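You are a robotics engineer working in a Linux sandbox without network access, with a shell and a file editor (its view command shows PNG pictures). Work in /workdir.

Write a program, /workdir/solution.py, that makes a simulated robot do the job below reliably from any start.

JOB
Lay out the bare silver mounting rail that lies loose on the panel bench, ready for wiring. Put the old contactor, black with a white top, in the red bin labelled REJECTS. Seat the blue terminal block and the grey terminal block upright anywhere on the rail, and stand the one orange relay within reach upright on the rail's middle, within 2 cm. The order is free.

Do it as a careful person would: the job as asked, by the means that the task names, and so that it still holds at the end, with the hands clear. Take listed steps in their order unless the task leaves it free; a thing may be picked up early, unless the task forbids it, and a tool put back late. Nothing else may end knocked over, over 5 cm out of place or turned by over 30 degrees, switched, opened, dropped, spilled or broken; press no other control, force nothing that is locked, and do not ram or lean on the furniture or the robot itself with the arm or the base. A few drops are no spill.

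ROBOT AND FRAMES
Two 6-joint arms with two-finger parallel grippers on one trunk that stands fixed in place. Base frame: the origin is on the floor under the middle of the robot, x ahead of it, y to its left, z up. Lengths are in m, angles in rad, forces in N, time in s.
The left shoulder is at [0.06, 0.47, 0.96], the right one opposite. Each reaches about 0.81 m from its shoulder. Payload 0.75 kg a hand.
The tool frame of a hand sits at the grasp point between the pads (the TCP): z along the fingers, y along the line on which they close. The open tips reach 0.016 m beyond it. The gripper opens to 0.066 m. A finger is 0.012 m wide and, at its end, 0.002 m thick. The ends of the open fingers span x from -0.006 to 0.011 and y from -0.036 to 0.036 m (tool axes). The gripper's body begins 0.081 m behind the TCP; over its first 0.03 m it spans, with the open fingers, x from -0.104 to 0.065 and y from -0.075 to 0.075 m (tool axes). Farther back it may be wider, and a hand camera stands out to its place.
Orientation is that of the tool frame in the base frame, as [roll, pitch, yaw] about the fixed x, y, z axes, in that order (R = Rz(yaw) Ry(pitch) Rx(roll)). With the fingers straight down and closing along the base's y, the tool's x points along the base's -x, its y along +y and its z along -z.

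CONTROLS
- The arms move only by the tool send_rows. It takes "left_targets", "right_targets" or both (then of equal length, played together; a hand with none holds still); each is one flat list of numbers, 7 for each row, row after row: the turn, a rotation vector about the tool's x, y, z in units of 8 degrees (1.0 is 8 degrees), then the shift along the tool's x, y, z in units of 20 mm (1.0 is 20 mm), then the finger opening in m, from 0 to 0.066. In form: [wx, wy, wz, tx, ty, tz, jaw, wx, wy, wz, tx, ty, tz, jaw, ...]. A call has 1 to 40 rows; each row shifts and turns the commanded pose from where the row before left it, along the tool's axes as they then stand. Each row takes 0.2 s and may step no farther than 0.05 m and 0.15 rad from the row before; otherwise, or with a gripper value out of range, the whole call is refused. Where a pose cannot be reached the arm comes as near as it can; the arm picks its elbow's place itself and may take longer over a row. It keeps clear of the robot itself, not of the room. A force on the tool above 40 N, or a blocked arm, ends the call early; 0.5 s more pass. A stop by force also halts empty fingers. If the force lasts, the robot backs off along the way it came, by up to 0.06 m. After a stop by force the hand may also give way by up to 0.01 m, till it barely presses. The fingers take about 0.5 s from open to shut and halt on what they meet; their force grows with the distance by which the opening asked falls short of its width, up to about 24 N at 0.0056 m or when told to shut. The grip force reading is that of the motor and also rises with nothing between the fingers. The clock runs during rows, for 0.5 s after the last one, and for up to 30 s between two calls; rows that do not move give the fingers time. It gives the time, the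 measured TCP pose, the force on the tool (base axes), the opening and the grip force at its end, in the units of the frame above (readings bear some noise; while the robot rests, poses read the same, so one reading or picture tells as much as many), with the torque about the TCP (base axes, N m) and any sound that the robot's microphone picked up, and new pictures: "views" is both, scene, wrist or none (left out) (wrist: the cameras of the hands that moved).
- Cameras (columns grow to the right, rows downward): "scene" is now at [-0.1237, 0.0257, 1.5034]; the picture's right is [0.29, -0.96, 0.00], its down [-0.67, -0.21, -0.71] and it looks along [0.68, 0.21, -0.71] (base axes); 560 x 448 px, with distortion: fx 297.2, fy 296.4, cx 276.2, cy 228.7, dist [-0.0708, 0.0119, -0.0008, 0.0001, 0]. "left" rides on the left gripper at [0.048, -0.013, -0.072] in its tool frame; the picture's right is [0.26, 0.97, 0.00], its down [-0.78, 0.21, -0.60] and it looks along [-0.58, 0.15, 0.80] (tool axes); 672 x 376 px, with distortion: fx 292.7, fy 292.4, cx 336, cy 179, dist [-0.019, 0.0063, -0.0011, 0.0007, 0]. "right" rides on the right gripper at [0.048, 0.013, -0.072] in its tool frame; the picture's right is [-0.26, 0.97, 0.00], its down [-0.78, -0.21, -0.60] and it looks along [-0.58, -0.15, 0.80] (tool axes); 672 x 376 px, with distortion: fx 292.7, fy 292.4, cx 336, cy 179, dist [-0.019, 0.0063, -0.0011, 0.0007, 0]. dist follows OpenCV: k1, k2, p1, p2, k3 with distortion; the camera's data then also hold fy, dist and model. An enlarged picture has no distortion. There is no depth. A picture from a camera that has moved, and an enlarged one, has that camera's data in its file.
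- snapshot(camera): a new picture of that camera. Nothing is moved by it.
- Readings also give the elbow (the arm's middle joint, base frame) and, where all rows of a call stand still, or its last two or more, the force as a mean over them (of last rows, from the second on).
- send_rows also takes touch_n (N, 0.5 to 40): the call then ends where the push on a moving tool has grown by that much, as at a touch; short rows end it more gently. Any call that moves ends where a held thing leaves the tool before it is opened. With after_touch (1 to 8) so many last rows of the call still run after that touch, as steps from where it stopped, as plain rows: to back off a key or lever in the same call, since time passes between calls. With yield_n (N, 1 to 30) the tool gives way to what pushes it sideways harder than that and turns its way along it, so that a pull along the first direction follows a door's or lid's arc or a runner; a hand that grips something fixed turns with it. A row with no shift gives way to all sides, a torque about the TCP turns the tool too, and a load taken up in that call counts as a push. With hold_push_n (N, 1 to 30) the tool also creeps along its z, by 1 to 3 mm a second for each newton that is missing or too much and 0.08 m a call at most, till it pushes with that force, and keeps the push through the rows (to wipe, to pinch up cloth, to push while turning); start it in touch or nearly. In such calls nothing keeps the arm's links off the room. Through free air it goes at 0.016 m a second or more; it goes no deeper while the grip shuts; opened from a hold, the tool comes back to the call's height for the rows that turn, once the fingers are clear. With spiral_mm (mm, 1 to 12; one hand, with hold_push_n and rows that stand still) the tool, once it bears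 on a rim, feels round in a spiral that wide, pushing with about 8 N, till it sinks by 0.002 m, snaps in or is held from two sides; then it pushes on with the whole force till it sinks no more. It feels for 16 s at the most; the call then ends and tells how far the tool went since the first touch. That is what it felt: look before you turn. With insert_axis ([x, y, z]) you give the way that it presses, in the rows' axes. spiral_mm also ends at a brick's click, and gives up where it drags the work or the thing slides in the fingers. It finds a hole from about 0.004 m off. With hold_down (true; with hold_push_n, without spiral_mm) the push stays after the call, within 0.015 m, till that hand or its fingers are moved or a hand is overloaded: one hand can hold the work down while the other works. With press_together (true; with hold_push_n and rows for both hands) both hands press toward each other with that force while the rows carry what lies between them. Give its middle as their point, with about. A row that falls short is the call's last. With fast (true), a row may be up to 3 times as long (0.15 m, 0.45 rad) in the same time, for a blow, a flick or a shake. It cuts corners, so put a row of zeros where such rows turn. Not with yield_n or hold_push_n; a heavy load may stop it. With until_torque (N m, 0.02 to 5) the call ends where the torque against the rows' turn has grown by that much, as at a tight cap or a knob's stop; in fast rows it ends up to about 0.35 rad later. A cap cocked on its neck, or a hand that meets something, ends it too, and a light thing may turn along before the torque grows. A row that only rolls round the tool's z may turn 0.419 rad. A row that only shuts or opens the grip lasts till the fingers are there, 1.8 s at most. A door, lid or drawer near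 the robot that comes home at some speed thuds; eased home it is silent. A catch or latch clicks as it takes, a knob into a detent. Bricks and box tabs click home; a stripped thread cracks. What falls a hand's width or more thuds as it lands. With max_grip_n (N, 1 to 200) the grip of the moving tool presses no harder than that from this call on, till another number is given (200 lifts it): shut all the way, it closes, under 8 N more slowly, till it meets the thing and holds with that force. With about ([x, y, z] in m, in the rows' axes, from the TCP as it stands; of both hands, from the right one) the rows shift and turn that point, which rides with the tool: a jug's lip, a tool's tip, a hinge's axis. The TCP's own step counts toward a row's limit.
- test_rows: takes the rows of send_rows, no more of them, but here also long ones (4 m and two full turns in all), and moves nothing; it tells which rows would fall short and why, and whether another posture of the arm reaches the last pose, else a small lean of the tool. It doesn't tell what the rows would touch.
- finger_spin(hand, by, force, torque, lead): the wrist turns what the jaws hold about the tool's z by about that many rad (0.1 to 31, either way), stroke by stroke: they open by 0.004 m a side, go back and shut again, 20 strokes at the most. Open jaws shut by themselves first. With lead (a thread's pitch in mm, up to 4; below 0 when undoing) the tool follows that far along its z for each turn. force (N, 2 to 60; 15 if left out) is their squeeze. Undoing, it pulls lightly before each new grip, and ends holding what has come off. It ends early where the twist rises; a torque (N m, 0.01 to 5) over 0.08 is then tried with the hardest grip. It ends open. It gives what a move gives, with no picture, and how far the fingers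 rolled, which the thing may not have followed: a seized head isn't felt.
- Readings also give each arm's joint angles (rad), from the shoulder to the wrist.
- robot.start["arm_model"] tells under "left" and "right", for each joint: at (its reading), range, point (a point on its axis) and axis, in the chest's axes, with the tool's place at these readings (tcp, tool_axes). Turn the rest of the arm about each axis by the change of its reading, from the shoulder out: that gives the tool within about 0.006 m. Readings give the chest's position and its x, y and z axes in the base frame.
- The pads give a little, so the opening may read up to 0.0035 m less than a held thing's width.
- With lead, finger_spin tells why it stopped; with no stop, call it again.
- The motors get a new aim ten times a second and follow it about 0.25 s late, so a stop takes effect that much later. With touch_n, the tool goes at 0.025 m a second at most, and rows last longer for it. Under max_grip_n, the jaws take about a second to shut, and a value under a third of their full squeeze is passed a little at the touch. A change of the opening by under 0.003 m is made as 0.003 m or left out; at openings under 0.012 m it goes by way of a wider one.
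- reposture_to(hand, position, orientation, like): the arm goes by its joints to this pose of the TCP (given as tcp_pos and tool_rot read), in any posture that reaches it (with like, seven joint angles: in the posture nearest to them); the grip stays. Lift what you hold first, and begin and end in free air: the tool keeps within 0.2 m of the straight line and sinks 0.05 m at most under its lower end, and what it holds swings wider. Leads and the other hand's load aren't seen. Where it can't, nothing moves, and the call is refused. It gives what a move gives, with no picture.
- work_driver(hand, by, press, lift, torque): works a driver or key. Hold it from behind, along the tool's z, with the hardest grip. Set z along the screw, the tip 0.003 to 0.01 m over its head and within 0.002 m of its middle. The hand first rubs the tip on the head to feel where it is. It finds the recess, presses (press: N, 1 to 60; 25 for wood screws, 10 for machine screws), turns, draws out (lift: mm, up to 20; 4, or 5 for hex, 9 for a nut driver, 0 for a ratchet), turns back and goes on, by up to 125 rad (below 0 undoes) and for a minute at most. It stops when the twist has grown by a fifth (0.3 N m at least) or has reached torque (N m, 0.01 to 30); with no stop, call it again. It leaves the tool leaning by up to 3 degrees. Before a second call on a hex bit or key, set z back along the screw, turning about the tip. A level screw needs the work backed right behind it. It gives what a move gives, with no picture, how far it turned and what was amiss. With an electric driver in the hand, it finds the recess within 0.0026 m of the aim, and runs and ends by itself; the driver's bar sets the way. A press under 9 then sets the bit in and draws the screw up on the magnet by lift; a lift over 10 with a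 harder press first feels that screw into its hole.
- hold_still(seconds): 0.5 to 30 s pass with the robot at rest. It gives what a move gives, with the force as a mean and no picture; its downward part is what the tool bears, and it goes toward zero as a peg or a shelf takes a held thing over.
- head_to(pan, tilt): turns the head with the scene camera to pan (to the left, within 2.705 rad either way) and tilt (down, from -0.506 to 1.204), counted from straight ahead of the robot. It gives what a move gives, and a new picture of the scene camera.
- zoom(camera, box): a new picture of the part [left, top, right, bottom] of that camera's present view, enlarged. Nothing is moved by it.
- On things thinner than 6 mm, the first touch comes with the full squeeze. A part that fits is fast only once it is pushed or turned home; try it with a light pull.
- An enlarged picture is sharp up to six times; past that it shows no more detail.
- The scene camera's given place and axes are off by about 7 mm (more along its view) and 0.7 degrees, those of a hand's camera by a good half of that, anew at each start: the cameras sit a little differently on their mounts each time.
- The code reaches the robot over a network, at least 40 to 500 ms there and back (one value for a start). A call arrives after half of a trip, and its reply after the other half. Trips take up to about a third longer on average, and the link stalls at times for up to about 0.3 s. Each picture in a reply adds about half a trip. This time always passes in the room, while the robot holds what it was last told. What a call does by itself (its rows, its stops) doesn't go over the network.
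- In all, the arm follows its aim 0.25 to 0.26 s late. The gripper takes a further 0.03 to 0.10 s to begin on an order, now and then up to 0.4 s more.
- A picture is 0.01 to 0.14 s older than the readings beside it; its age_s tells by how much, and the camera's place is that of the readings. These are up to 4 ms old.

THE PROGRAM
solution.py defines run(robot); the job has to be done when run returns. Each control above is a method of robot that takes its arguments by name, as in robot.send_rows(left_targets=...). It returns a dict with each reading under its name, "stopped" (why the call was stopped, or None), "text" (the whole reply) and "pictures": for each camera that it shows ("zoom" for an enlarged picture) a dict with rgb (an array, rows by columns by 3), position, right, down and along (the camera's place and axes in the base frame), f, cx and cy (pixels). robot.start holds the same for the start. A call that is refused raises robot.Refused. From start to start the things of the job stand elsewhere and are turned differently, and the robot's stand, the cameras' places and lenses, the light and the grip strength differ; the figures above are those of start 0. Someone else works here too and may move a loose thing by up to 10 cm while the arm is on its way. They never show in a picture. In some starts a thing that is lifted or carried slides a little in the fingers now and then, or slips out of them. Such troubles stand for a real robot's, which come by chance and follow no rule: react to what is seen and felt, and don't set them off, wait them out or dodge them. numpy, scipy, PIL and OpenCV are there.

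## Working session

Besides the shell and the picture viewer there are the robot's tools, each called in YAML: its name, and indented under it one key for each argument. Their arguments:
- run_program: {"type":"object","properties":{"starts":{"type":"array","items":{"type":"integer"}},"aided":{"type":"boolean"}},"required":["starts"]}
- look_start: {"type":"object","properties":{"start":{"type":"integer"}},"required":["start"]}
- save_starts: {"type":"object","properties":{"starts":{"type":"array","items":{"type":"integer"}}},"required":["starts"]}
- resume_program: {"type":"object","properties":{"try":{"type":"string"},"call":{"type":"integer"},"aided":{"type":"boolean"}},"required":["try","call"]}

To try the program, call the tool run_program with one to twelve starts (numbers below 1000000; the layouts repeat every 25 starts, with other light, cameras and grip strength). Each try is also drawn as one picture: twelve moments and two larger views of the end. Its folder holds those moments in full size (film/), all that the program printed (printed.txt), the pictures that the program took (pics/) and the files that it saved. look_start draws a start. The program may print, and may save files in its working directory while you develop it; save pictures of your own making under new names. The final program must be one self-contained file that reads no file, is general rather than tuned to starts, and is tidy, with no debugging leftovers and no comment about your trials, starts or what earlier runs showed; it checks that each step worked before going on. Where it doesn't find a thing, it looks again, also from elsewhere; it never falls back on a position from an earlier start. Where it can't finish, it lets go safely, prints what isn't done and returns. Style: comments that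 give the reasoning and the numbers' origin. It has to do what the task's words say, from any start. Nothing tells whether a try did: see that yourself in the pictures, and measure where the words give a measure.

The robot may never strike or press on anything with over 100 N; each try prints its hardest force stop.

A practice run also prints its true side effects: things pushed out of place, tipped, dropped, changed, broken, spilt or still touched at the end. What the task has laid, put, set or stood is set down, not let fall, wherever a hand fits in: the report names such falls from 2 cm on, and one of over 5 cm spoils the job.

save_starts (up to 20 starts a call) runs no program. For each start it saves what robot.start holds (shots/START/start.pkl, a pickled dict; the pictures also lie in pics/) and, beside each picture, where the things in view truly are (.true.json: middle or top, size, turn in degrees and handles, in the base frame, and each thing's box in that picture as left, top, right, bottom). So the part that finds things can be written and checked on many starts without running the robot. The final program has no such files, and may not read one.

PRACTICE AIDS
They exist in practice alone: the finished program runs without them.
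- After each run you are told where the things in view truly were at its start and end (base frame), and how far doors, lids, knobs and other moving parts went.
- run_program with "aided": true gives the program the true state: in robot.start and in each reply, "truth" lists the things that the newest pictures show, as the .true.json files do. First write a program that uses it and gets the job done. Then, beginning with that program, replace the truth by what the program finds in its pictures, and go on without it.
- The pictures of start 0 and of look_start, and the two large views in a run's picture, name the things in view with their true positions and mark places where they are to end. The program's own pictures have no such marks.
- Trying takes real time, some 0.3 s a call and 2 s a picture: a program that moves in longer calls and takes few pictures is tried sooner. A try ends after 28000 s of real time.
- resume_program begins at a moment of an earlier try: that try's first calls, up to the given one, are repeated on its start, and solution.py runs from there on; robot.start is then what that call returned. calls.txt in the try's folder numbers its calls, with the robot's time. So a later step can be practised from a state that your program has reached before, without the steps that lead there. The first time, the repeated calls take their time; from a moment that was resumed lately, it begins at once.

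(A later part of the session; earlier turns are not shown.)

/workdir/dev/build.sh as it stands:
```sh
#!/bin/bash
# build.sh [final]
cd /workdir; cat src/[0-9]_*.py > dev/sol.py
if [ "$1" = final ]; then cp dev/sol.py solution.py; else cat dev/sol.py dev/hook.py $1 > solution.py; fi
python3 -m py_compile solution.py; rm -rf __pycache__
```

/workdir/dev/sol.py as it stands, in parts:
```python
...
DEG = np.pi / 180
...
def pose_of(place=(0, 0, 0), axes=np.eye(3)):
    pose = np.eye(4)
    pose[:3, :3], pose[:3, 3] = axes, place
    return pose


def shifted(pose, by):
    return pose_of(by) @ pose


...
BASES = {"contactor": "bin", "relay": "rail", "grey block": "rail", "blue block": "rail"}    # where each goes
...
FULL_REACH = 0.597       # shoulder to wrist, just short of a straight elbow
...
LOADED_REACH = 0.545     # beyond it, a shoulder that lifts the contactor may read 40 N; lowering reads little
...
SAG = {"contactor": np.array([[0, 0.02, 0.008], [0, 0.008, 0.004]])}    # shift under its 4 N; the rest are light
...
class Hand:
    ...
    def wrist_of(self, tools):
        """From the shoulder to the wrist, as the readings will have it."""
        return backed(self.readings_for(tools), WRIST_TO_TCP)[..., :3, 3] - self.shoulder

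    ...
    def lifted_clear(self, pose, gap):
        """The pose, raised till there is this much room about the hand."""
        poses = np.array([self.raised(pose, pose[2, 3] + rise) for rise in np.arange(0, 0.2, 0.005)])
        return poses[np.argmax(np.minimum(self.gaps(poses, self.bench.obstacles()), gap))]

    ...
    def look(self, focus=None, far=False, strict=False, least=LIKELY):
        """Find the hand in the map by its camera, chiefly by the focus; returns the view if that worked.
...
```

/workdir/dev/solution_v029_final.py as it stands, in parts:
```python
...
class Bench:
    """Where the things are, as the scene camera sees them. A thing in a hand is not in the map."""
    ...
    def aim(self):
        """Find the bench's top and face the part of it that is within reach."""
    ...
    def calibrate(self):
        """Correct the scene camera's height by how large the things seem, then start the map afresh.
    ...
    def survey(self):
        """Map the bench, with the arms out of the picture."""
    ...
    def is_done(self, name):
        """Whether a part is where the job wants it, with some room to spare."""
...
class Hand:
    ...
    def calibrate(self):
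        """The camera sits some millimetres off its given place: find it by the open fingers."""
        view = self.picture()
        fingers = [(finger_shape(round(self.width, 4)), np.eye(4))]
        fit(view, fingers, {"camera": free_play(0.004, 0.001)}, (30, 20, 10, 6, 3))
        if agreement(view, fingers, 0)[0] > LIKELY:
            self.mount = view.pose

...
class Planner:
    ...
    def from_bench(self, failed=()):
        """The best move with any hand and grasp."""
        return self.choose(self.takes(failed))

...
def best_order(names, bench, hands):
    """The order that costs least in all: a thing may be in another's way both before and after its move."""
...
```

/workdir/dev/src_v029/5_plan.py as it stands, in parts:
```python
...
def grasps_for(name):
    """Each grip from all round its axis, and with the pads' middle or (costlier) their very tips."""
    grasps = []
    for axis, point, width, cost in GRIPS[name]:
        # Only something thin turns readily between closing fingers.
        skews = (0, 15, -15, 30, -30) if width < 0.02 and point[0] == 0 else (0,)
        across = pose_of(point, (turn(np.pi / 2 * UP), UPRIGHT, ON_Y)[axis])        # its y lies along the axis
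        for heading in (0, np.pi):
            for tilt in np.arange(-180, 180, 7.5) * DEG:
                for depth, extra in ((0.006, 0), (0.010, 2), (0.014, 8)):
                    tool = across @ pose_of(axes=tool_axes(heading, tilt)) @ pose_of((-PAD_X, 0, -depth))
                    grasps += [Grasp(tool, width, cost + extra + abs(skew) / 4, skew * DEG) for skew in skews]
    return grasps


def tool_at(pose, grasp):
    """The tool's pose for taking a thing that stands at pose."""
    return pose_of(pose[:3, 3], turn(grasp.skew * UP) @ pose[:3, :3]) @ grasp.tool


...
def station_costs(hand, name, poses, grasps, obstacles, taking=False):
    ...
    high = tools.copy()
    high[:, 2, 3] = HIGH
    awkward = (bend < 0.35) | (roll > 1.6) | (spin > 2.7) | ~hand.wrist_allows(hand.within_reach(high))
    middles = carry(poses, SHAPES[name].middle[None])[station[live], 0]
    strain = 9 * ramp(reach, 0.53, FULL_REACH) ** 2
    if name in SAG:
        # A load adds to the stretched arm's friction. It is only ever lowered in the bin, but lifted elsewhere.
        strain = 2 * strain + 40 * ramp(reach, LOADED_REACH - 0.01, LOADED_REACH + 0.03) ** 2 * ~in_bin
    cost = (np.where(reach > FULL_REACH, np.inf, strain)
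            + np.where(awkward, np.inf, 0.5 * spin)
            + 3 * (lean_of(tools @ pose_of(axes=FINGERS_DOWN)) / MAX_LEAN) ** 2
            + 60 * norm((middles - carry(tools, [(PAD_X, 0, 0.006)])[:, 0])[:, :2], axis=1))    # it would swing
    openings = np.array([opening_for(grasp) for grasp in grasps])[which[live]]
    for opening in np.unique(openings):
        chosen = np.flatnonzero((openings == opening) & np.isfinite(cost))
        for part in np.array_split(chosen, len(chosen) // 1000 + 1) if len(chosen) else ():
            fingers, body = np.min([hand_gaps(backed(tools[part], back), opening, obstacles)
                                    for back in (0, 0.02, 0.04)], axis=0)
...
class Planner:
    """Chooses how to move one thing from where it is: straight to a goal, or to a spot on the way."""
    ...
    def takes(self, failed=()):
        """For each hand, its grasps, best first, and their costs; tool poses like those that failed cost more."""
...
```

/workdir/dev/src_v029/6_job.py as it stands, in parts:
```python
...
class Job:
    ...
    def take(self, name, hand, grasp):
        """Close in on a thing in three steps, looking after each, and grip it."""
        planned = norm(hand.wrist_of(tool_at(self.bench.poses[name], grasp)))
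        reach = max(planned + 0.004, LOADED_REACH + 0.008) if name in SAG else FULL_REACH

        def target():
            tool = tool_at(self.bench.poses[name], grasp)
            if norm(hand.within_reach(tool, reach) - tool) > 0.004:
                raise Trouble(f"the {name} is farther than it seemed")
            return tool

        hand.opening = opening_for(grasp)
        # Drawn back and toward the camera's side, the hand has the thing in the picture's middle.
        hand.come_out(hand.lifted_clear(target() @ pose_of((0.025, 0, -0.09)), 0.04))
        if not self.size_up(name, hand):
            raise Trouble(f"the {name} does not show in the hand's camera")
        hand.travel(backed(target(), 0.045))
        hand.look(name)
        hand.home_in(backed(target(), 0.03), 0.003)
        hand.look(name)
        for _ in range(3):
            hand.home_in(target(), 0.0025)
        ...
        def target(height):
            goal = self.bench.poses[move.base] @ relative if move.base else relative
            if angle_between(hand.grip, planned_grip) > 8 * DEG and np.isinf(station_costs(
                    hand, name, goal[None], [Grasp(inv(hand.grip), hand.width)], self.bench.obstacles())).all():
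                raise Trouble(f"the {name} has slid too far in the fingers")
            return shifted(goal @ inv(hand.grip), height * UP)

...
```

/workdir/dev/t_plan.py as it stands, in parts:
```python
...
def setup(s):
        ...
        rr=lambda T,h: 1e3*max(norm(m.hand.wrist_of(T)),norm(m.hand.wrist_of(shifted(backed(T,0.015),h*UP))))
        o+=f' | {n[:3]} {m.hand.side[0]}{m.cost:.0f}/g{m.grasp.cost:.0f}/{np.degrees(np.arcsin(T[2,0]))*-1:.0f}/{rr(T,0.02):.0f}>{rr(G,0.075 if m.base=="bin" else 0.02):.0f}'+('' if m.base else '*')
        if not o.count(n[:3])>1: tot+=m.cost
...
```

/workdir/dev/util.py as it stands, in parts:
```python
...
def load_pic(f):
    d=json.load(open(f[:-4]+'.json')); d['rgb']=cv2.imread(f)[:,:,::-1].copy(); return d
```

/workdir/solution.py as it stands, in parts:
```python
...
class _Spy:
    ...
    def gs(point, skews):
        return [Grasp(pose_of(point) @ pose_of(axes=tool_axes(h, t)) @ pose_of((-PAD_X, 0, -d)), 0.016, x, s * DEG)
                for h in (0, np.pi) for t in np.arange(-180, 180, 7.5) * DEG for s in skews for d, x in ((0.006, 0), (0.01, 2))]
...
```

```bash
cd /workdir; for s in 366 541; do cat runs/030_start$s/dev.txt | cut -c1-230 | head -48; done; grep -h survey runs/030_start*/dev.txt | cut -c1-260; grep -h "rise" runs/030_start*/dev.txt
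```

```text
    ANCHOR [0.2 0.2 0.1] 
    ANCHOR [-0.4 -0.5  0.1] 
    go 644mm miss [-0.4 -2.2  3. ] 0.3deg d504 legs 5 F15 t=14 lead [  3   5 -11] sh [-45   5] 
calib left [-5.   7.5  3. ]
    go 684mm miss [1.4 2.  0.4] 0.4deg d503 legs 11 F19 t=37 lead [ -8   5 -20] sh [-45   5] 
calib right [-3.8 -1.4 -1.3]
scene rise -15.1
survey1 bin 0.87 688,260,-0 y118 l0 | blue 1.00 439,78,0 y162 l0 | cont 0.99 452,-28,0 y45 l0 | rela 0.89 518,-159,0 y25 l0 | rail 1.00 580,137,0 y133 l0 | grey 1.00 646,-31,0 y154 l0  9s
MOVE grey block right cost 36.1 w16 gc0 skew 45 tilt 53 reach 0.584 -> None [316.  44.]
    go 808mm miss [-1.9 -0.4 -8.8] 1.1deg d526 legs 14 F8 t=97 lead [ 1 -3 -4] sh [-45  -3] 
  look2 grey block far  dp [-9.6  9.4  3. ] dr [-3.6 -0.8  1.7] bin1.00/72 grey1.00/31 fing0.99/114
    go 89mm miss [ 1.9 -2.8 -1.3] 0.4deg d553 legs 8 F9 t=109 lead [-4 -6 -1] sh [-45  -6] 
  look3 grey block   dp [-3.9  1.4 -3.9] dr [-0.2 -0.4  0.3] bin1.00/66 rail1.00/33 grey1.00/83 fing0.97/114
    go 14mm miss [-1.4  0.9 -1.5] 0.4deg d564 legs 8 F5 t=123 lead [-4 -5 -5] sh [-45  -5] 
  look4 grey block   dp [-0.5 -0.5 -0.9] dr [-0.1 -0.3 -0.1] bin1.00/70 rail1.00/35 grey0.99/91 fing0.95/114
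    go 30mm miss [-0.9  0.2 -1.5] 0.6deg d586 legs 16 F9 t=150 lead [ -6 -10   7] sh [-45 -10] 
  look5 grey block   dp [-1.  -0.5 -3. ] dr [-0.3 -0.2 -0. ] bin1.00/25 rail0.98/44 grey0.84/150 fing0.98/114
    go 5mm miss [-0.   0.6 -0.8] 0.5deg d588 legs 2 F16 t=155 lead [ -7  -7 -12] sh [-45  -7] 
  look6 grey block   dp [-0.1  0.3 -0.2] dr [-0.  -0.1 -0.1] bin0.99/39 rail1.00/37 grey0.88/123 fing0.97/114
  fingers 0 -> 15.0
    go 27mm miss [  0.3  -2.  -11.2] 1.0deg d584 legs 8 F17 t=173 lead [ -4 -32  -1] sh [-61  -7] 
    go 11mm miss [ 2.5  6.5 16.9] 2.1deg d588 legs 1 F27 t=176 lead [ -3 -63   8] sh [-63  -7] 
 SET cost 25.8 None [316.  44.]
    go 362mm miss [0.7 3.6 5.8] 0.9deg d406 legs 22 F6 t=225 lead [-6 -6 12] sh [-63  -6] 
  look7 None far  dp [4.1 5.1 4.4] dr [ 1.4 -0.8  1.5] blue1.00/18 cont0.96/126 rail0.86/22 fing0.96/51 held0.97/91 dgrip [ 2.3  0.1 -0.4] [ 0.1  2.9 -0.1] low 40.0 lean 0.8
    go 34mm miss [-1.   2.6  2.7] 0.8deg d426 legs 2 F16 t=229 lead [ -7  -4 -13] sh [-63  -4] 
  look8 None   dp [ 0.1  1.1 -0.2] dr [ 0.  -0.1 -0. ] blue1.00/21 cont0.93/125 rail0.83/18 fing1.00/49 held0.93/93 dgrip [ 0.1  0.1 -1. ] [ 0.3  0.1 -0.1] low 26.9 lean 0.6
    go 16mm miss [-0.5 -2.1 -2.6] 0.6deg d420 legs 1 F6 t=232 lead [-8 -5  7] sh [-63  -5] 
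  look9 None   dp [ 0.2  1.2 -0. ] dr [-0.2  0.3  0. ] bin1.00/30 cont1.00/70 fing0.97/51 held0.94/103 dgrip [ 0.2 -0.   0.6] [-0.2  0.4  0.2] low 8.5 lean 0.7
    go 12mm miss [1.8 0.4 3.1] 0.3deg d419 legs 1 F6 t=235 lead [-2  0 10] sh [-63  -5] 
  look10 None   dp [-0.5  0.7  0.9] dr [ 0.  -0.1  0. ] bin1.00/15 cont1.00/64 fing0.97/51 held0.90/88 dgrip [-0.  -0.   0.2] [-0.   0.1  0. ] low 0.9 lean 0.3
    go 7mm miss [1.  0.7 6.3] 0.7deg d417 legs 1 F7 t=238 lead [-5  6  7] sh [-63  -5] 
  look11 None   dp [-0.2  0.3  0.6] dr [ 0.  -0.  -0.1] bin0.97/16 cont1.00/65 fing0.97/53 held0.92/90 dgrip [0.1 0.  0.1] [-0.1  0.4  0.1] low 0.8 lean 0.5
  fingers 39 -> 38.7
    go 49mm miss [ 1.9  1.7 12. ] 1.5deg d400 legs 1 F18 t=245 lead [ -3 -45  11] sh [-45  -5] 
    go 811mm miss [-3.3  1.1  2.5] 0.6deg d496 legs 3 F18 t=256 lead [  1   6 -15] sh [-45   6] 
survey12 bin 0.89 688,259,-0 y118 l0 | blue 1.00 439,78,0 y162 l0 | cont 0.99 452,-28,0 y45 l0 | rela 0.85 518,-159,0 y25 l0 | rail 1.00 580,137,0 y133 l0 | grey 1.00 316,44,0 y-139 l0  3s
    ANCHOR [ 0.  -0.1  0. ] 
    ANCHOR [0.1 0.  0.1] 
    go 589mm miss [0.5 0.3 1.1] 0.6deg d504 legs 3 F17 t=10 lead [  5  -1 -11] sh [-45  -1] 
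calib left [-0.3  3.3 -7.4]
    go 680mm miss [0.3 2.7 0.5] 0.4deg d503 legs 9 F17 t=31 lead [-10   7 -22] sh [-45   7] 
calib right [-3.8  2.8  3.4]
scene rise 8.7
survey1 bin 0.87 708,252,0 y120 l0 | blue 1.00 462,68,0 y162 l0 | cont 0.99 477,-38,0 y45 l0 | rela 0.94 545,-170,0 y24 l0 | rail 1.00 602,129,0 y134 l0 | grey 1.00 673,-40,0 y154 l0  31s
MOVE grey block right cost 45.9 w16 gc2 skew 45 tilt 53 reach 0.595 -> None [352. -64.]
    go 809mm miss [ -2.4   0.6 -10.8] 1.6deg d536 legs 16 F8 t=90 lead [ 1 -5  2] sh [-45  -5] 
  look2 grey block far  dp [14.8 -3.4  1.9] dr [-3.6 -0.7  2.7] bin0.83/84 grey1.00/31 fing0.97/121
    go 71mm miss [ 1.8 -3.9 -2.5] 0.5deg d555 legs 7 F7 t=103 lead [-5 -6 -3] sh [-45  -6] 
  look3 grey block   dp [-1.6  4.1 -2.1] dr [-0.2 -0.3  0.3] bin1.00/70 rail1.00/30 grey0.99/83 fing0.92/121
    go 11mm miss [-0.6 -0.4 -2.2] 0.3deg d563 legs 6 F8 t=116 lead [-3 -6 -8] sh [-45  -6] 
  look4 grey block   dp [-0.3  0.1 -0.9] dr [-0.2 -0.4 -0. ] bin1.00/74 rail1.00/36 grey0.98/90 fing0.91/121
    go 29mm miss [ 0.5 -0.9  1.1] 0.5deg d584 legs 14 F7 t=143 lead [-3 -4 -9] sh [-45  -4] 
  look5 grey block   dp [-0.8  0.5 -1.2] dr [-0.3 -0.3 -0.2] bin1.00/70 rail1.00/34 grey0.92/120 fing0.94/121
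    go 1mm miss [ 0.3 -0.8 -5.9] 0.2deg d583 legs 2 F19 t=149 lead [ -4 -22 -13] sh [-53  -4] 
    go 6mm miss [1.  0.1 1.9] 0.3deg d584 legs 1 F9 t=151 lead [ -2 -41 -29] sh [-53  -4] 
  look6 grey block   dp [ 0.1  0.5 -0.4] dr [-0.1 -0.2  0. ] bin1.00/74 rail1.00/30 grey0.94/119 fing0.94/121
  fingers 0 -> 15.0
    go 27mm miss [ 0.7 -1.8 -3.3] 0.5deg d581 legs 8 F17 t=168 lead [  2 -20 -12] sh [-57  -4] 
 SET cost 31.6 None [352. -64.]
    go 289mm miss [2.4 0.3 4.5] 0.6deg d447 legs 22 F7 t=211 lead [ 2 -2  3] sh [-57  -2] 
  look7 None far  dp [-14.6 -17.8  -2.5] dr [0.9 2.2 2.1] blue0.95/34 cont0.97/126 fing0.94/55 held0.98/84 dgrip [-0.1 -0.3  0.5] [ 0.1  0.4 -0.3] low 31.4 lean 1.6
    go 53mm miss [-0.3 -0.1 -0.8] 0.5deg d457 legs 3 F8 t=218 lead [ 1 -2  4] sh [-57  -2] 
  look8 None   dp [-2.2  1.4 -0.3] dr [-0.1  0.1 -0.3] bin0.09/20 blue0.86/57 cont0.80/61 fing0.92/55 held0.99/83 dgrip [-0.1 -0.   0. ] [ 0.1 -0.2 -0.1] low 22.7 lean 0.2
    go 11mm miss [-0.6 -0.6 -1. ] 0.2deg d455 legs 1 F6 t=221 lead [-3 -3  0] sh [-57  -3] 
  look9 None   dp [ 0.5  1.8 -2. ] dr [ 0.1  0.2 -0. ] blue0.93/51 cont0.83/80 fing0.96/55 held0.99/83 dgrip [ 0. -0. -0.] [ 0.1 -0.  -0. ] low 9.0 lean 0.1
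    go 12mm miss [-0.   0.4  7. ] 0.9deg d452 legs 1 F10 t=224 lead [-1  9 -2] sh [-57  -3] 
  look10 None   dp [-0.1  0.2 -0.1] dr [ 0.2 -0.1 -0. ] blue1.00/34 cont0.95/51 fing0.94/56 held0.98/84 dgrip [ 0.1  0.  -0.1] [0.1 0.2 0.1] low 3.7 lean 0.8
    go 10mm miss [ 2.9  1.5 10. ] 1.0deg d455 legs 1 F19 t=228 lead [  3  11 -10] sh [-57  -3] 
  look11 None   dp [ 0.3  0.6 -0.3] dr [-0.  -0.1  0. ] blue0.97/33 cont0.92/65 fing0.90/56 held0.98/83 dgrip [ 0.  0. -0.] [ 0.1 -0.3  0.1] low 3.3 lean 1.1
  fingers 39 -> 38.9
    go 50mm miss [1.8 0.6 9.8] 1.8deg d462 legs 1 F8 t=234 lead [ -4 -38 -16] sh [-38  -3] 
    go 735mm miss [-0.1 -1.4  2.8] 0.6deg d512 legs 3 F20 t=246 lead [-1 -3 -6] sh [-38  -3] 
survey12 bin 0.87 708,252,0 y120 l0 | blue 1.00 462,68,-0 y162 l0 | cont 0.99 477,-38,0 y45 l0 | rela 0.94 545,-170,0 y25 l0 | rail 1.00 602,129,-0 y134 l0 | grey 1.00 358,-58,0 y-60 l0  9s
survey1 bin 0.87 688,260,-0 y118 l0 | blue 1.00 439,78,0 y162 l0 | cont 0.99 452,-28,0 y45 l0 | rela 0.89 518,-159,0 y25 l0 | rail 1.00 580,137,0 y133 l0 | grey 1.00 646,-31,0 y154 l0  9s
survey12 bin 0.89 688,259,-0 y118 l0 | blue 1.00 439,78,0 y162 l0 | cont 0.99 452,-28,0 y45 l0 | rela 0.85 518,-159,0 y25 l0 | rail 1.00 580,137,0 y133 l0 | grey 1.00 316,44,0 y-139 l0  3s
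survey1 bin 0.83 713,249,-0 y117 l0 | blue 1.00 458,70,0 y161 l0 | cont 1.00 470,-36,0 y44 l0 | rela 1.00 536,-167,0 y23 l0 | rail 1.00 601,128,0 y133 l0 | grey 1.00 668,-40,0 y153 l0  10s
survey1 bin 0.82 728,255,-0 y117 l0 | blue 1.00 471,75,-0 y162 l0 | cont 1.00 484,-30,0 y45 l0 | rela 1.00 550,-161,0 y23 l0 | rail 1.00 614,134,0 y133 l0 | grey 1.00 683,-34,0 y154 l0  7s
survey1 bin 0.89 703,244,-0 y118 l0 | blue 0.94 454,65,0 y162 l0 | cont 0.98 468,-42,0 y44 l0 | rela 0.94 534,-175,0 y25 l0 | rail 1.00 594,123,0 y133 l0 | grey 1.00 662,-46,0 y154 l0  14s
survey1 bin 0.76 716,253,0 y120 l0 | blue 0.94 465,70,0 y-18 l0 | cont 0.99 478,-35,0 y45 l0 | rela 1.00 543,-166,0 y23 l0 | rail 1.00 608,129,0 y133 l0 | grey 1.00 674,-38,-0 y154 l0  19s
survey1 bin 0.84 710,253,-0 y118 l0 | blue 1.00 458,71,0 y162 l0 | cont 0.99 471,-35,0 y44 l0 | rela 0.94 537,-167,0 y24 l0 | rail 1.00 599,130,0 y134 l0 | grey 1.00 667,-38,0 y154 l0  16s
survey1 bin 0.82 716,251,-0 y117 l0 | blue 0.94 462,72,0 y162 l0 | cont 0.99 474,-34,0 y44 l0 | rela 0.97 539,-165,0 y23 l0 | rail 1.00 604,131,0 y133 l0 | grey 1.00 670,-38,0 y154 l0  15s
survey1 bin 0.87 708,252,0 y120 l0 | blue 1.00 462,68,0 y162 l0 | cont 0.99 477,-38,0 y45 l0 | rela 0.94 545,-170,0 y24 l0 | rail 1.00 602,129,0 y134 l0 | grey 1.00 673,-40,0 y154 l0  31s
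survey12 bin 0.87 708,252,0 y120 l0 | blue 1.00 462,68,-0 y162 l0 | cont 0.99 477,-38,0 y45 l0 | rela 0.94 545,-170,0 y25 l0 | rail 1.00 602,129,-0 y134 l0 | grey 1.00 358,-58,0 y-60 l0  9s
scene rise -15.1
scene rise 0.2
scene rise 0.0
scene rise 10.6
scene rise 8.0
scene rise 0.0
scene rise 3.9
scene rise 8.7
```

```bash
cd /workdir; python - <<'E'
p='src/5_plan.py'; s=open(p).read()
s=s.replace("skews = (0, 15, -15, 30, -30) if width < 0.02 and point[0] == 0 else (0,)","skews = range(-45, 46, 15) if width < 0.02 and point[0] == 0 else (0,)")
s=s.replace('''    cost = (np.where(reach > FULL_REACH, np.inf, strain)
''','''    # The map may be 20 mm off, so as a last resort a thing that seems just too far gets a closer look.
    beyond = reach - FULL_REACH
    cost = (np.where(beyond > 0.02 * taking, np.inf, strain + (beyond > 0) * (25 + 1500 * beyond))
''')
open(p,'w').write(s)
p='src/6_job.py'; s=open(p).read()
old=s[s.index("        planned = norm(hand.wrist_of(tool_at("):s.index("        def target():\n            tool = tool_at(")]
new='''        planned = tool_at(self.bench.poses[name], grasp)
        reach = max(norm(hand.wrist_of(planned)) + 0.004, LOADED_REACH + 0.008) if name in SAG else FULL_REACH

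'''
s=s.replace(old,new)
s=s.replace("hand.lifted_clear(target() @ pose_of((0.025, 0, -0.09)), 0.04)","hand.lifted_clear(planned @ pose_of((0.025, 0, -0.09)), 0.04)")
open(p,'w').write(s)
E
dev/build.sh final; cat > dev/t39.py <<'E'
from t_plan import *
# the first take of every thing with the map shifted outward: is there one?
for s in map(int,sys.argv[2:]):
    b,hands=setup(s); d=np.array([float(sys.argv[1]),0,0])/1e3
    b.poses={n:shifted(p,d) for n,p in b.poses.items()}; o=''
    for n in BASES:
        pl=Planner(n,b.poses[n],b,hands); st=pl.takes()
        c,h,g=min(((cs[0],h,gs[0]) for h,gs,cs in st if len(gs)),key=lambda t:t[0],default=(np.inf,None,None))
        o+=f' | {n[:4]} {c:.0f}'+(f' r{1e3*norm(h.wrist_of(tool_at(b.poses[n],g))):.0f} s{g.skew/DEG:.0f}' if h and c>12 else '')
    print(s,o,flush=True)
E
cd dev; export OMP_NUM_THREADS=1; python t39.py 25 $(seq 0 2 24) > a.txt & python t39.py 25 $(seq 1 2 24) > b.txt; wait; sort -n a.txt b.txt
```

```text
0  | cont 2 | rela 2 | grey 17 r582 s0 | blue 0
1  | cont 1 | rela 1 | grey 22 r596 s0 | blue 1
2  | cont 7 | rela 2 | grey 19 r592 s-15 | blue 0
3  | cont 0 | rela 0 | grey 21 r596 s0 | blue 0
4  | cont 3 | rela 5 | grey 1 | blue 1
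5  | cont 0 | rela 1 | grey 13 r585 s0 | blue 1
6  | cont 3 | rela 1 | grey inf | blue 0
7  | cont 1 | rela 5 | grey 15 r585 s15 | blue 1
8  | cont 3 | rela 2 | grey 22 r592 s30 | blue 1
9  | cont 3 | rela 1 | grey 3 | blue 0
10  | cont 3 | rela 2 | grey 21 r593 s0 | blue 2
11  | cont 1 | rela 1 | grey 16 r571 s30 | blue 6
12  | cont 1 | rela 10 | grey 0 | blue 0
13  | cont 0 | rela 13 r575 s0 | grey 26 r585 s45 | blue 1
14  | cont 1 | rela 1 | grey 14 r573 s15 | blue 1
15  | cont 46 r568 s0 | rela 1 | grey 15 r579 s0 | blue 0
16  | cont 2 | rela 0 | grey 30 r595 s45 | blue 1
17  | cont 1 | rela 11 | grey 65 r598 s-45 | blue 1
18  | cont 1 | rela 10 | grey 4 | blue 5
19  | cont 1 | rela 2 | grey 27 r569 s-45 | blue 0
20  | cont 2 | rela 0 | grey 31 r592 s45 | blue 6
21  | cont 6 | rela 2 | grey 15 r595 s0 | blue 0
22  | cont 4 | rela 0 | grey 15 r576 s15 | blue 0
23  | cont 1 | rela 1 | grey 1 | blue 0
24  | cont 0 | rela 6 | grey 16 r573 s30 | blue 2
```

```bash
cd /workdir/dev; sed -i 's/    b,hands=setup(s); o=.*/&\n    b.poses={n:shifted(p,(float(os.environ.get("SHIFT",0))\/1e3,0,0)) for n,p in b.poses.items()}/' t_plan.py; sed -i 's|/g{m.grasp.cost:.0f}/|/g{m.grasp.cost:.0f}{"s%.0f"%abs(m.grasp.skew/DEG) if m.grasp.skew else ""}/|' t_plan.py; python - <<'E'
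s=open('t_plan.py').read(); s=s.replace('{"s%.0f"%abs(m.grasp.skew/DEG) if m.grasp.skew else ""}','s{abs(m.grasp.skew/DEG):.0f}'); open('t_plan.py','w').write(s)
E
export OMP_NUM_THREADS=1; (SHIFT=22 python t_plan.py 6 17 20 16 13 15; python t_plan.py 6 17 20 16 13 ) > a.txt & python t_plan.py 0 1 2 3 5 7 8 10 11 14 19 21 22 24 > b.txt; wait; cat a.txt; echo; cat b.txt
```

```text
Still running in the background as job /tmp/bash_jobs.1000/90d473ff2ef4 (pid 12621).
```

```bash
cat /tmp/bash_jobs.1000/90d473ff2ef4/std*
```

```text
6 36  | con l14/g3s0/45/543>559 | rel r5/g0s0/45/500>544 | gre r15/g7s0/37/578>494 | blu l2/g0s0/22/479>543 21s
17 80  | con l19/g5s0/52/547>538 | gre r26/g7s0/45/585>563 | rel r31/g2s0/53/589>477* | rel r4/g0s0/38/516>541 | blu l3/g0s0/30/492>551 33s
20 102  | con r37/g0s0/45/536>504* | con l19/g3s0/-52/434>567 | gre r48/g13s45/60/590>594 | rel r9/g2s0/30/468>566 | blu l9/g2s0/45/541>549 49s
16 141  | rel r22/g0s0/22/525>525* | rel l7/g2s0/38/456>546 | blu l16/g0s0/38/476>563 | con l30/g0s0/45/528>573 | gre r73/g13s45/60/592>526* | gre l22/g7s0/22/449>547 74s
13 53  | con r34/g0s0/-53/368>539* | con l6/g3s0/30/490>529 | rel r2/g0s0/22/547>530 | gre r14/g7s0/30/576>430 | blu l3/g0s0/30/501>550 71s
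15 143  | con r111/g5s0/-60/565>515* | con l49/g5s0/-60/513>589 | blu l3/g0s0/22/468>543 | gre l25/g7s0/38/596>570 | rel r3/g0s0/38/499>533 65s
6 27  | con l9/g3s0/45/526>539 | rel r5/g0s0/45/479>531 | gre r12/g7s0/37/561>482 | blu l2/g0s0/22/462>527 19s
17 43  | con l11/g3s0/52/537>552 | rel r11/g0s0/45/589>504 | gre r18/g7s0/38/591>454 | blu l2/g0s0/30/475>535 17s
20 84  | con r31/g0s0/38/536>527* | con l15/g3s0/-52/434>549 | gre r37/g13s45/52/590>587 | rel r7/g2s0/30/449>550 | blu l9/g2s0/45/523>532 44s
16 115  | con l23/g2s0/45/512>576 | blu l10/g0s0/30/486>553 | rel r21/g0s0/15/536>524* | rel l7/g2s0/30/513>553 | gre r61/g13s45/53/592>528* | gre l20/g7s0/15/527>556 40s
13 49  | con r34/g0s0/53/354>539* | con l4/g0s0/22/511>552 | rel r1/g0s0/22/530>516 | gre r11/g7s0/30/558>417 | blu l3/g0s0/30/486>535 73s

0 33  | con l11/g0s0/38/545>536 | rel r3/g0s0/30/488>540 | gre r14/g8s30/38/553>499 | blu r6/g0s0/38/558>535 31s
1 57  | con r34/g0s0/45/432>539* | con l15/g3s0/45/530>556 | blu r3/g0s0/30/545>456 | rel r2/g0s0/22/531>459 | gre r18/g7s0/45/575>510 62s
2 53  | con l24/g5s0/60/546>542 | rel r3/g0s0/30/531>541 | gre r10/g0s0/45/554>569 | blu l15/g10s30/30/547>533 44s
3 53  | con r22/g0s0/30/464>533* | con l6/g0s0/45/493>529 | rel r3/g0s0/30/398>532 | gre r15/g4s15/45/576>547 | blu l14/g4s15/30/557>569 59s
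5 26  | con l5/g3s0/22/523>534 | gre l12/g0s0/45/586>499 | rel r5/g0s0/22/523>563 | blu l4/g0s0/30/455>544 29s
7 52  | con r27/g0s0/22/505>522* | con l13/g3s0/53/520>546 | gre l16/g4s15/38/597>462 | rel r6/g0s0/45/556>429 | blu l2/g0s0/22/491>526 56s
8 33  | con l8/g3s0/45/532>507 | rel r3/g0s0/30/547>443 | gre r12/g0s0/45/586>415 | blu r9/g2s0/23/574>461 31s
10 59  | con r29/g3s0/38/457>534* | con l9/g3s0/45/501>531 | blu l3/g0s0/15/524>538 | gre l24/g7s0/38/590>566 | rel r2/g0s0/22/478>523 54s
11 43  | con l9/g0s0/-45/524>488 | gre r24/g10s30/45/572>518 | blu l8/g2s0/22/572>440 | rel r3/g0s0/22/522>535 39s
14 40  | con l16/g3s0/-45/538>561 | blu l4/g0s0/-15/488>564 | gre r17/g4s0/38/589>490 | rel r3/g0s0/30/524>544 27s
19 52  | con r27/g0s0/38/506>534* | con l10/g0s0/-45/471>541 | gre r11/g0s0/45/567>554 | blu l9/g0s0/37/562>536 | rel r5/g0s0/-37/504>509 57s
21 54  | con l12/g3s0/-45/523>544 | gre l14/g2s0/53/574>472 | blu l10/g7s0/22/526>533 | rel r18/g0s0/38/545>516* | rel l1/g0s0/15/533>501 43s
22 29  | con l12/g0s0/53/521>544 | blu l2/g0s0/22/468>523 | rel r3/g0s0/30/452>545 | gre r12/g7s0/38/546>447 30s
24 46  | con r16/g3s0/53/493>562 | blu r3/g0s0/-22/544>532 | rel r1/g0s0/15/515>543 | gre r25/g7s0/30/571>529 37s
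```

```bash
cd /workdir/dev; cat > t40.py <<'E'
from t_plan import *
np.set_printoptions(precision=3)
d='../runs/029_start301/pics/'
_,hands=setup(1)
class R:
    start={'head pan, tilt':[0,0]}
    sc=load_pic(d+'015_scene.png'); z=load_pic(d+'016_zoom.png')
    def head_to(**k): return {'pictures':{'scene':R.sc}}
    def zoom(**k): return {'pictures':{'zoom':R.z}}
b=Bench(R); b.calibrate(); R.sc=load_pic(d+'018_scene.png'); R.z=load_pic(d+'019_zoom.png'); b.aim(); b.survey()
R.z=load_pic(d+'030_zoom.png'); print({n:round(v,2) for n,v in b.survey().items()}, b.poses['contactor'][:3,3], b.clutter.sum())
for k in range(8):
    names=[n for n in BASES if not b.is_done(n)]
    if not names: break
    for n in best_order(names,b,hands):
        m=Planner(n,b.poses[n],b,hands).from_bench()
        if m.hand: break
    print(n,m.hand.side,round(m.cost),m.base,m.goal[:2,3]); b.poses[n]=m.goal
E
OMP_NUM_THREADS=1 python t40.py; cd ..; dev/build.sh final; awk 'length>122' solution.py; rm -rf dev/src_v031; cp -r src dev/src_v031; cp solution.py dev/solution_v031_final.py; diff dev/solution_v029_final.py solution.py
```

```text
{'bin': np.float64(1.0), 'blue block': np.float64(1.0), 'contactor': np.float64(0.86), 'relay': np.float64(1.0), 'rail': np.float64(0.96), 'grey block': np.float64(0.88)} [ 0.333 -0.112  0.86 ] 14015
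contactor left 17 bin [0.698 0.219]
blue block right 3 rail [ 0.356 -0.036]
relay right 2 rail [ 0.394 -0.095]
grey block right 17 rail [ 0.433 -0.153]
665c665,668
<     return bare, hull_cells(GRID[labels == 1 + stats[1:, cv2.CC_STAT_AREA].argmax()])
---
>     # Things may cut a corner off the largest patch, so patches of over 10 cm2 right beside it count too.
>     areas = stats[:, cv2.CC_STAT_AREA] * CELL ** 2 * (np.arange(count) > 0)
>     beside = np.unique(labels[distance_to(hull_cells(GRID[labels == areas.argmax()])) < 0.05])
>     return bare, hull_cells(GRID[np.isin(labels, [areas.argmax(), *beside[areas[beside] > 0.001]])])
1432c1435
<         skews = (0, 15, -15, 30, -30) if width < 0.02 and point[0] == 0 else (0,)
---
>         skews = range(-45, 46, 15) if width < 0.02 and point[0] == 0 else (0,)
1482c1485,1487
<     cost = (np.where(reach > FULL_REACH, np.inf, strain)
---
>     # The map may be 20 mm off, so as a last resort a thing that seems just too far gets a closer look.
>     beyond = reach - FULL_REACH
>     cost = (np.where(beyond > 0.02 * taking, np.inf, strain + (beyond > 0) * (25 + 1500 * beyond))
1717,1718c1722,1723
<         planned = norm(hand.wrist_of(tool_at(self.bench.poses[name], grasp)))
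<         reach = max(planned + 0.004, LOADED_REACH + 0.008) if name in SAG else FULL_REACH
---
>         planned = tool_at(self.bench.poses[name], grasp)
>         reach = max(norm(hand.wrist_of(planned)) + 0.004, LOADED_REACH + 0.008) if name in SAG else FULL_REACH
1728c1733
<         hand.come_out(hand.lifted_clear(target() @ pose_of((0.025, 0, -0.09)), 0.04))
---
>         hand.come_out(hand.lifted_clear(planned @ pose_of((0.025, 0, -0.09)), 0.04))
```

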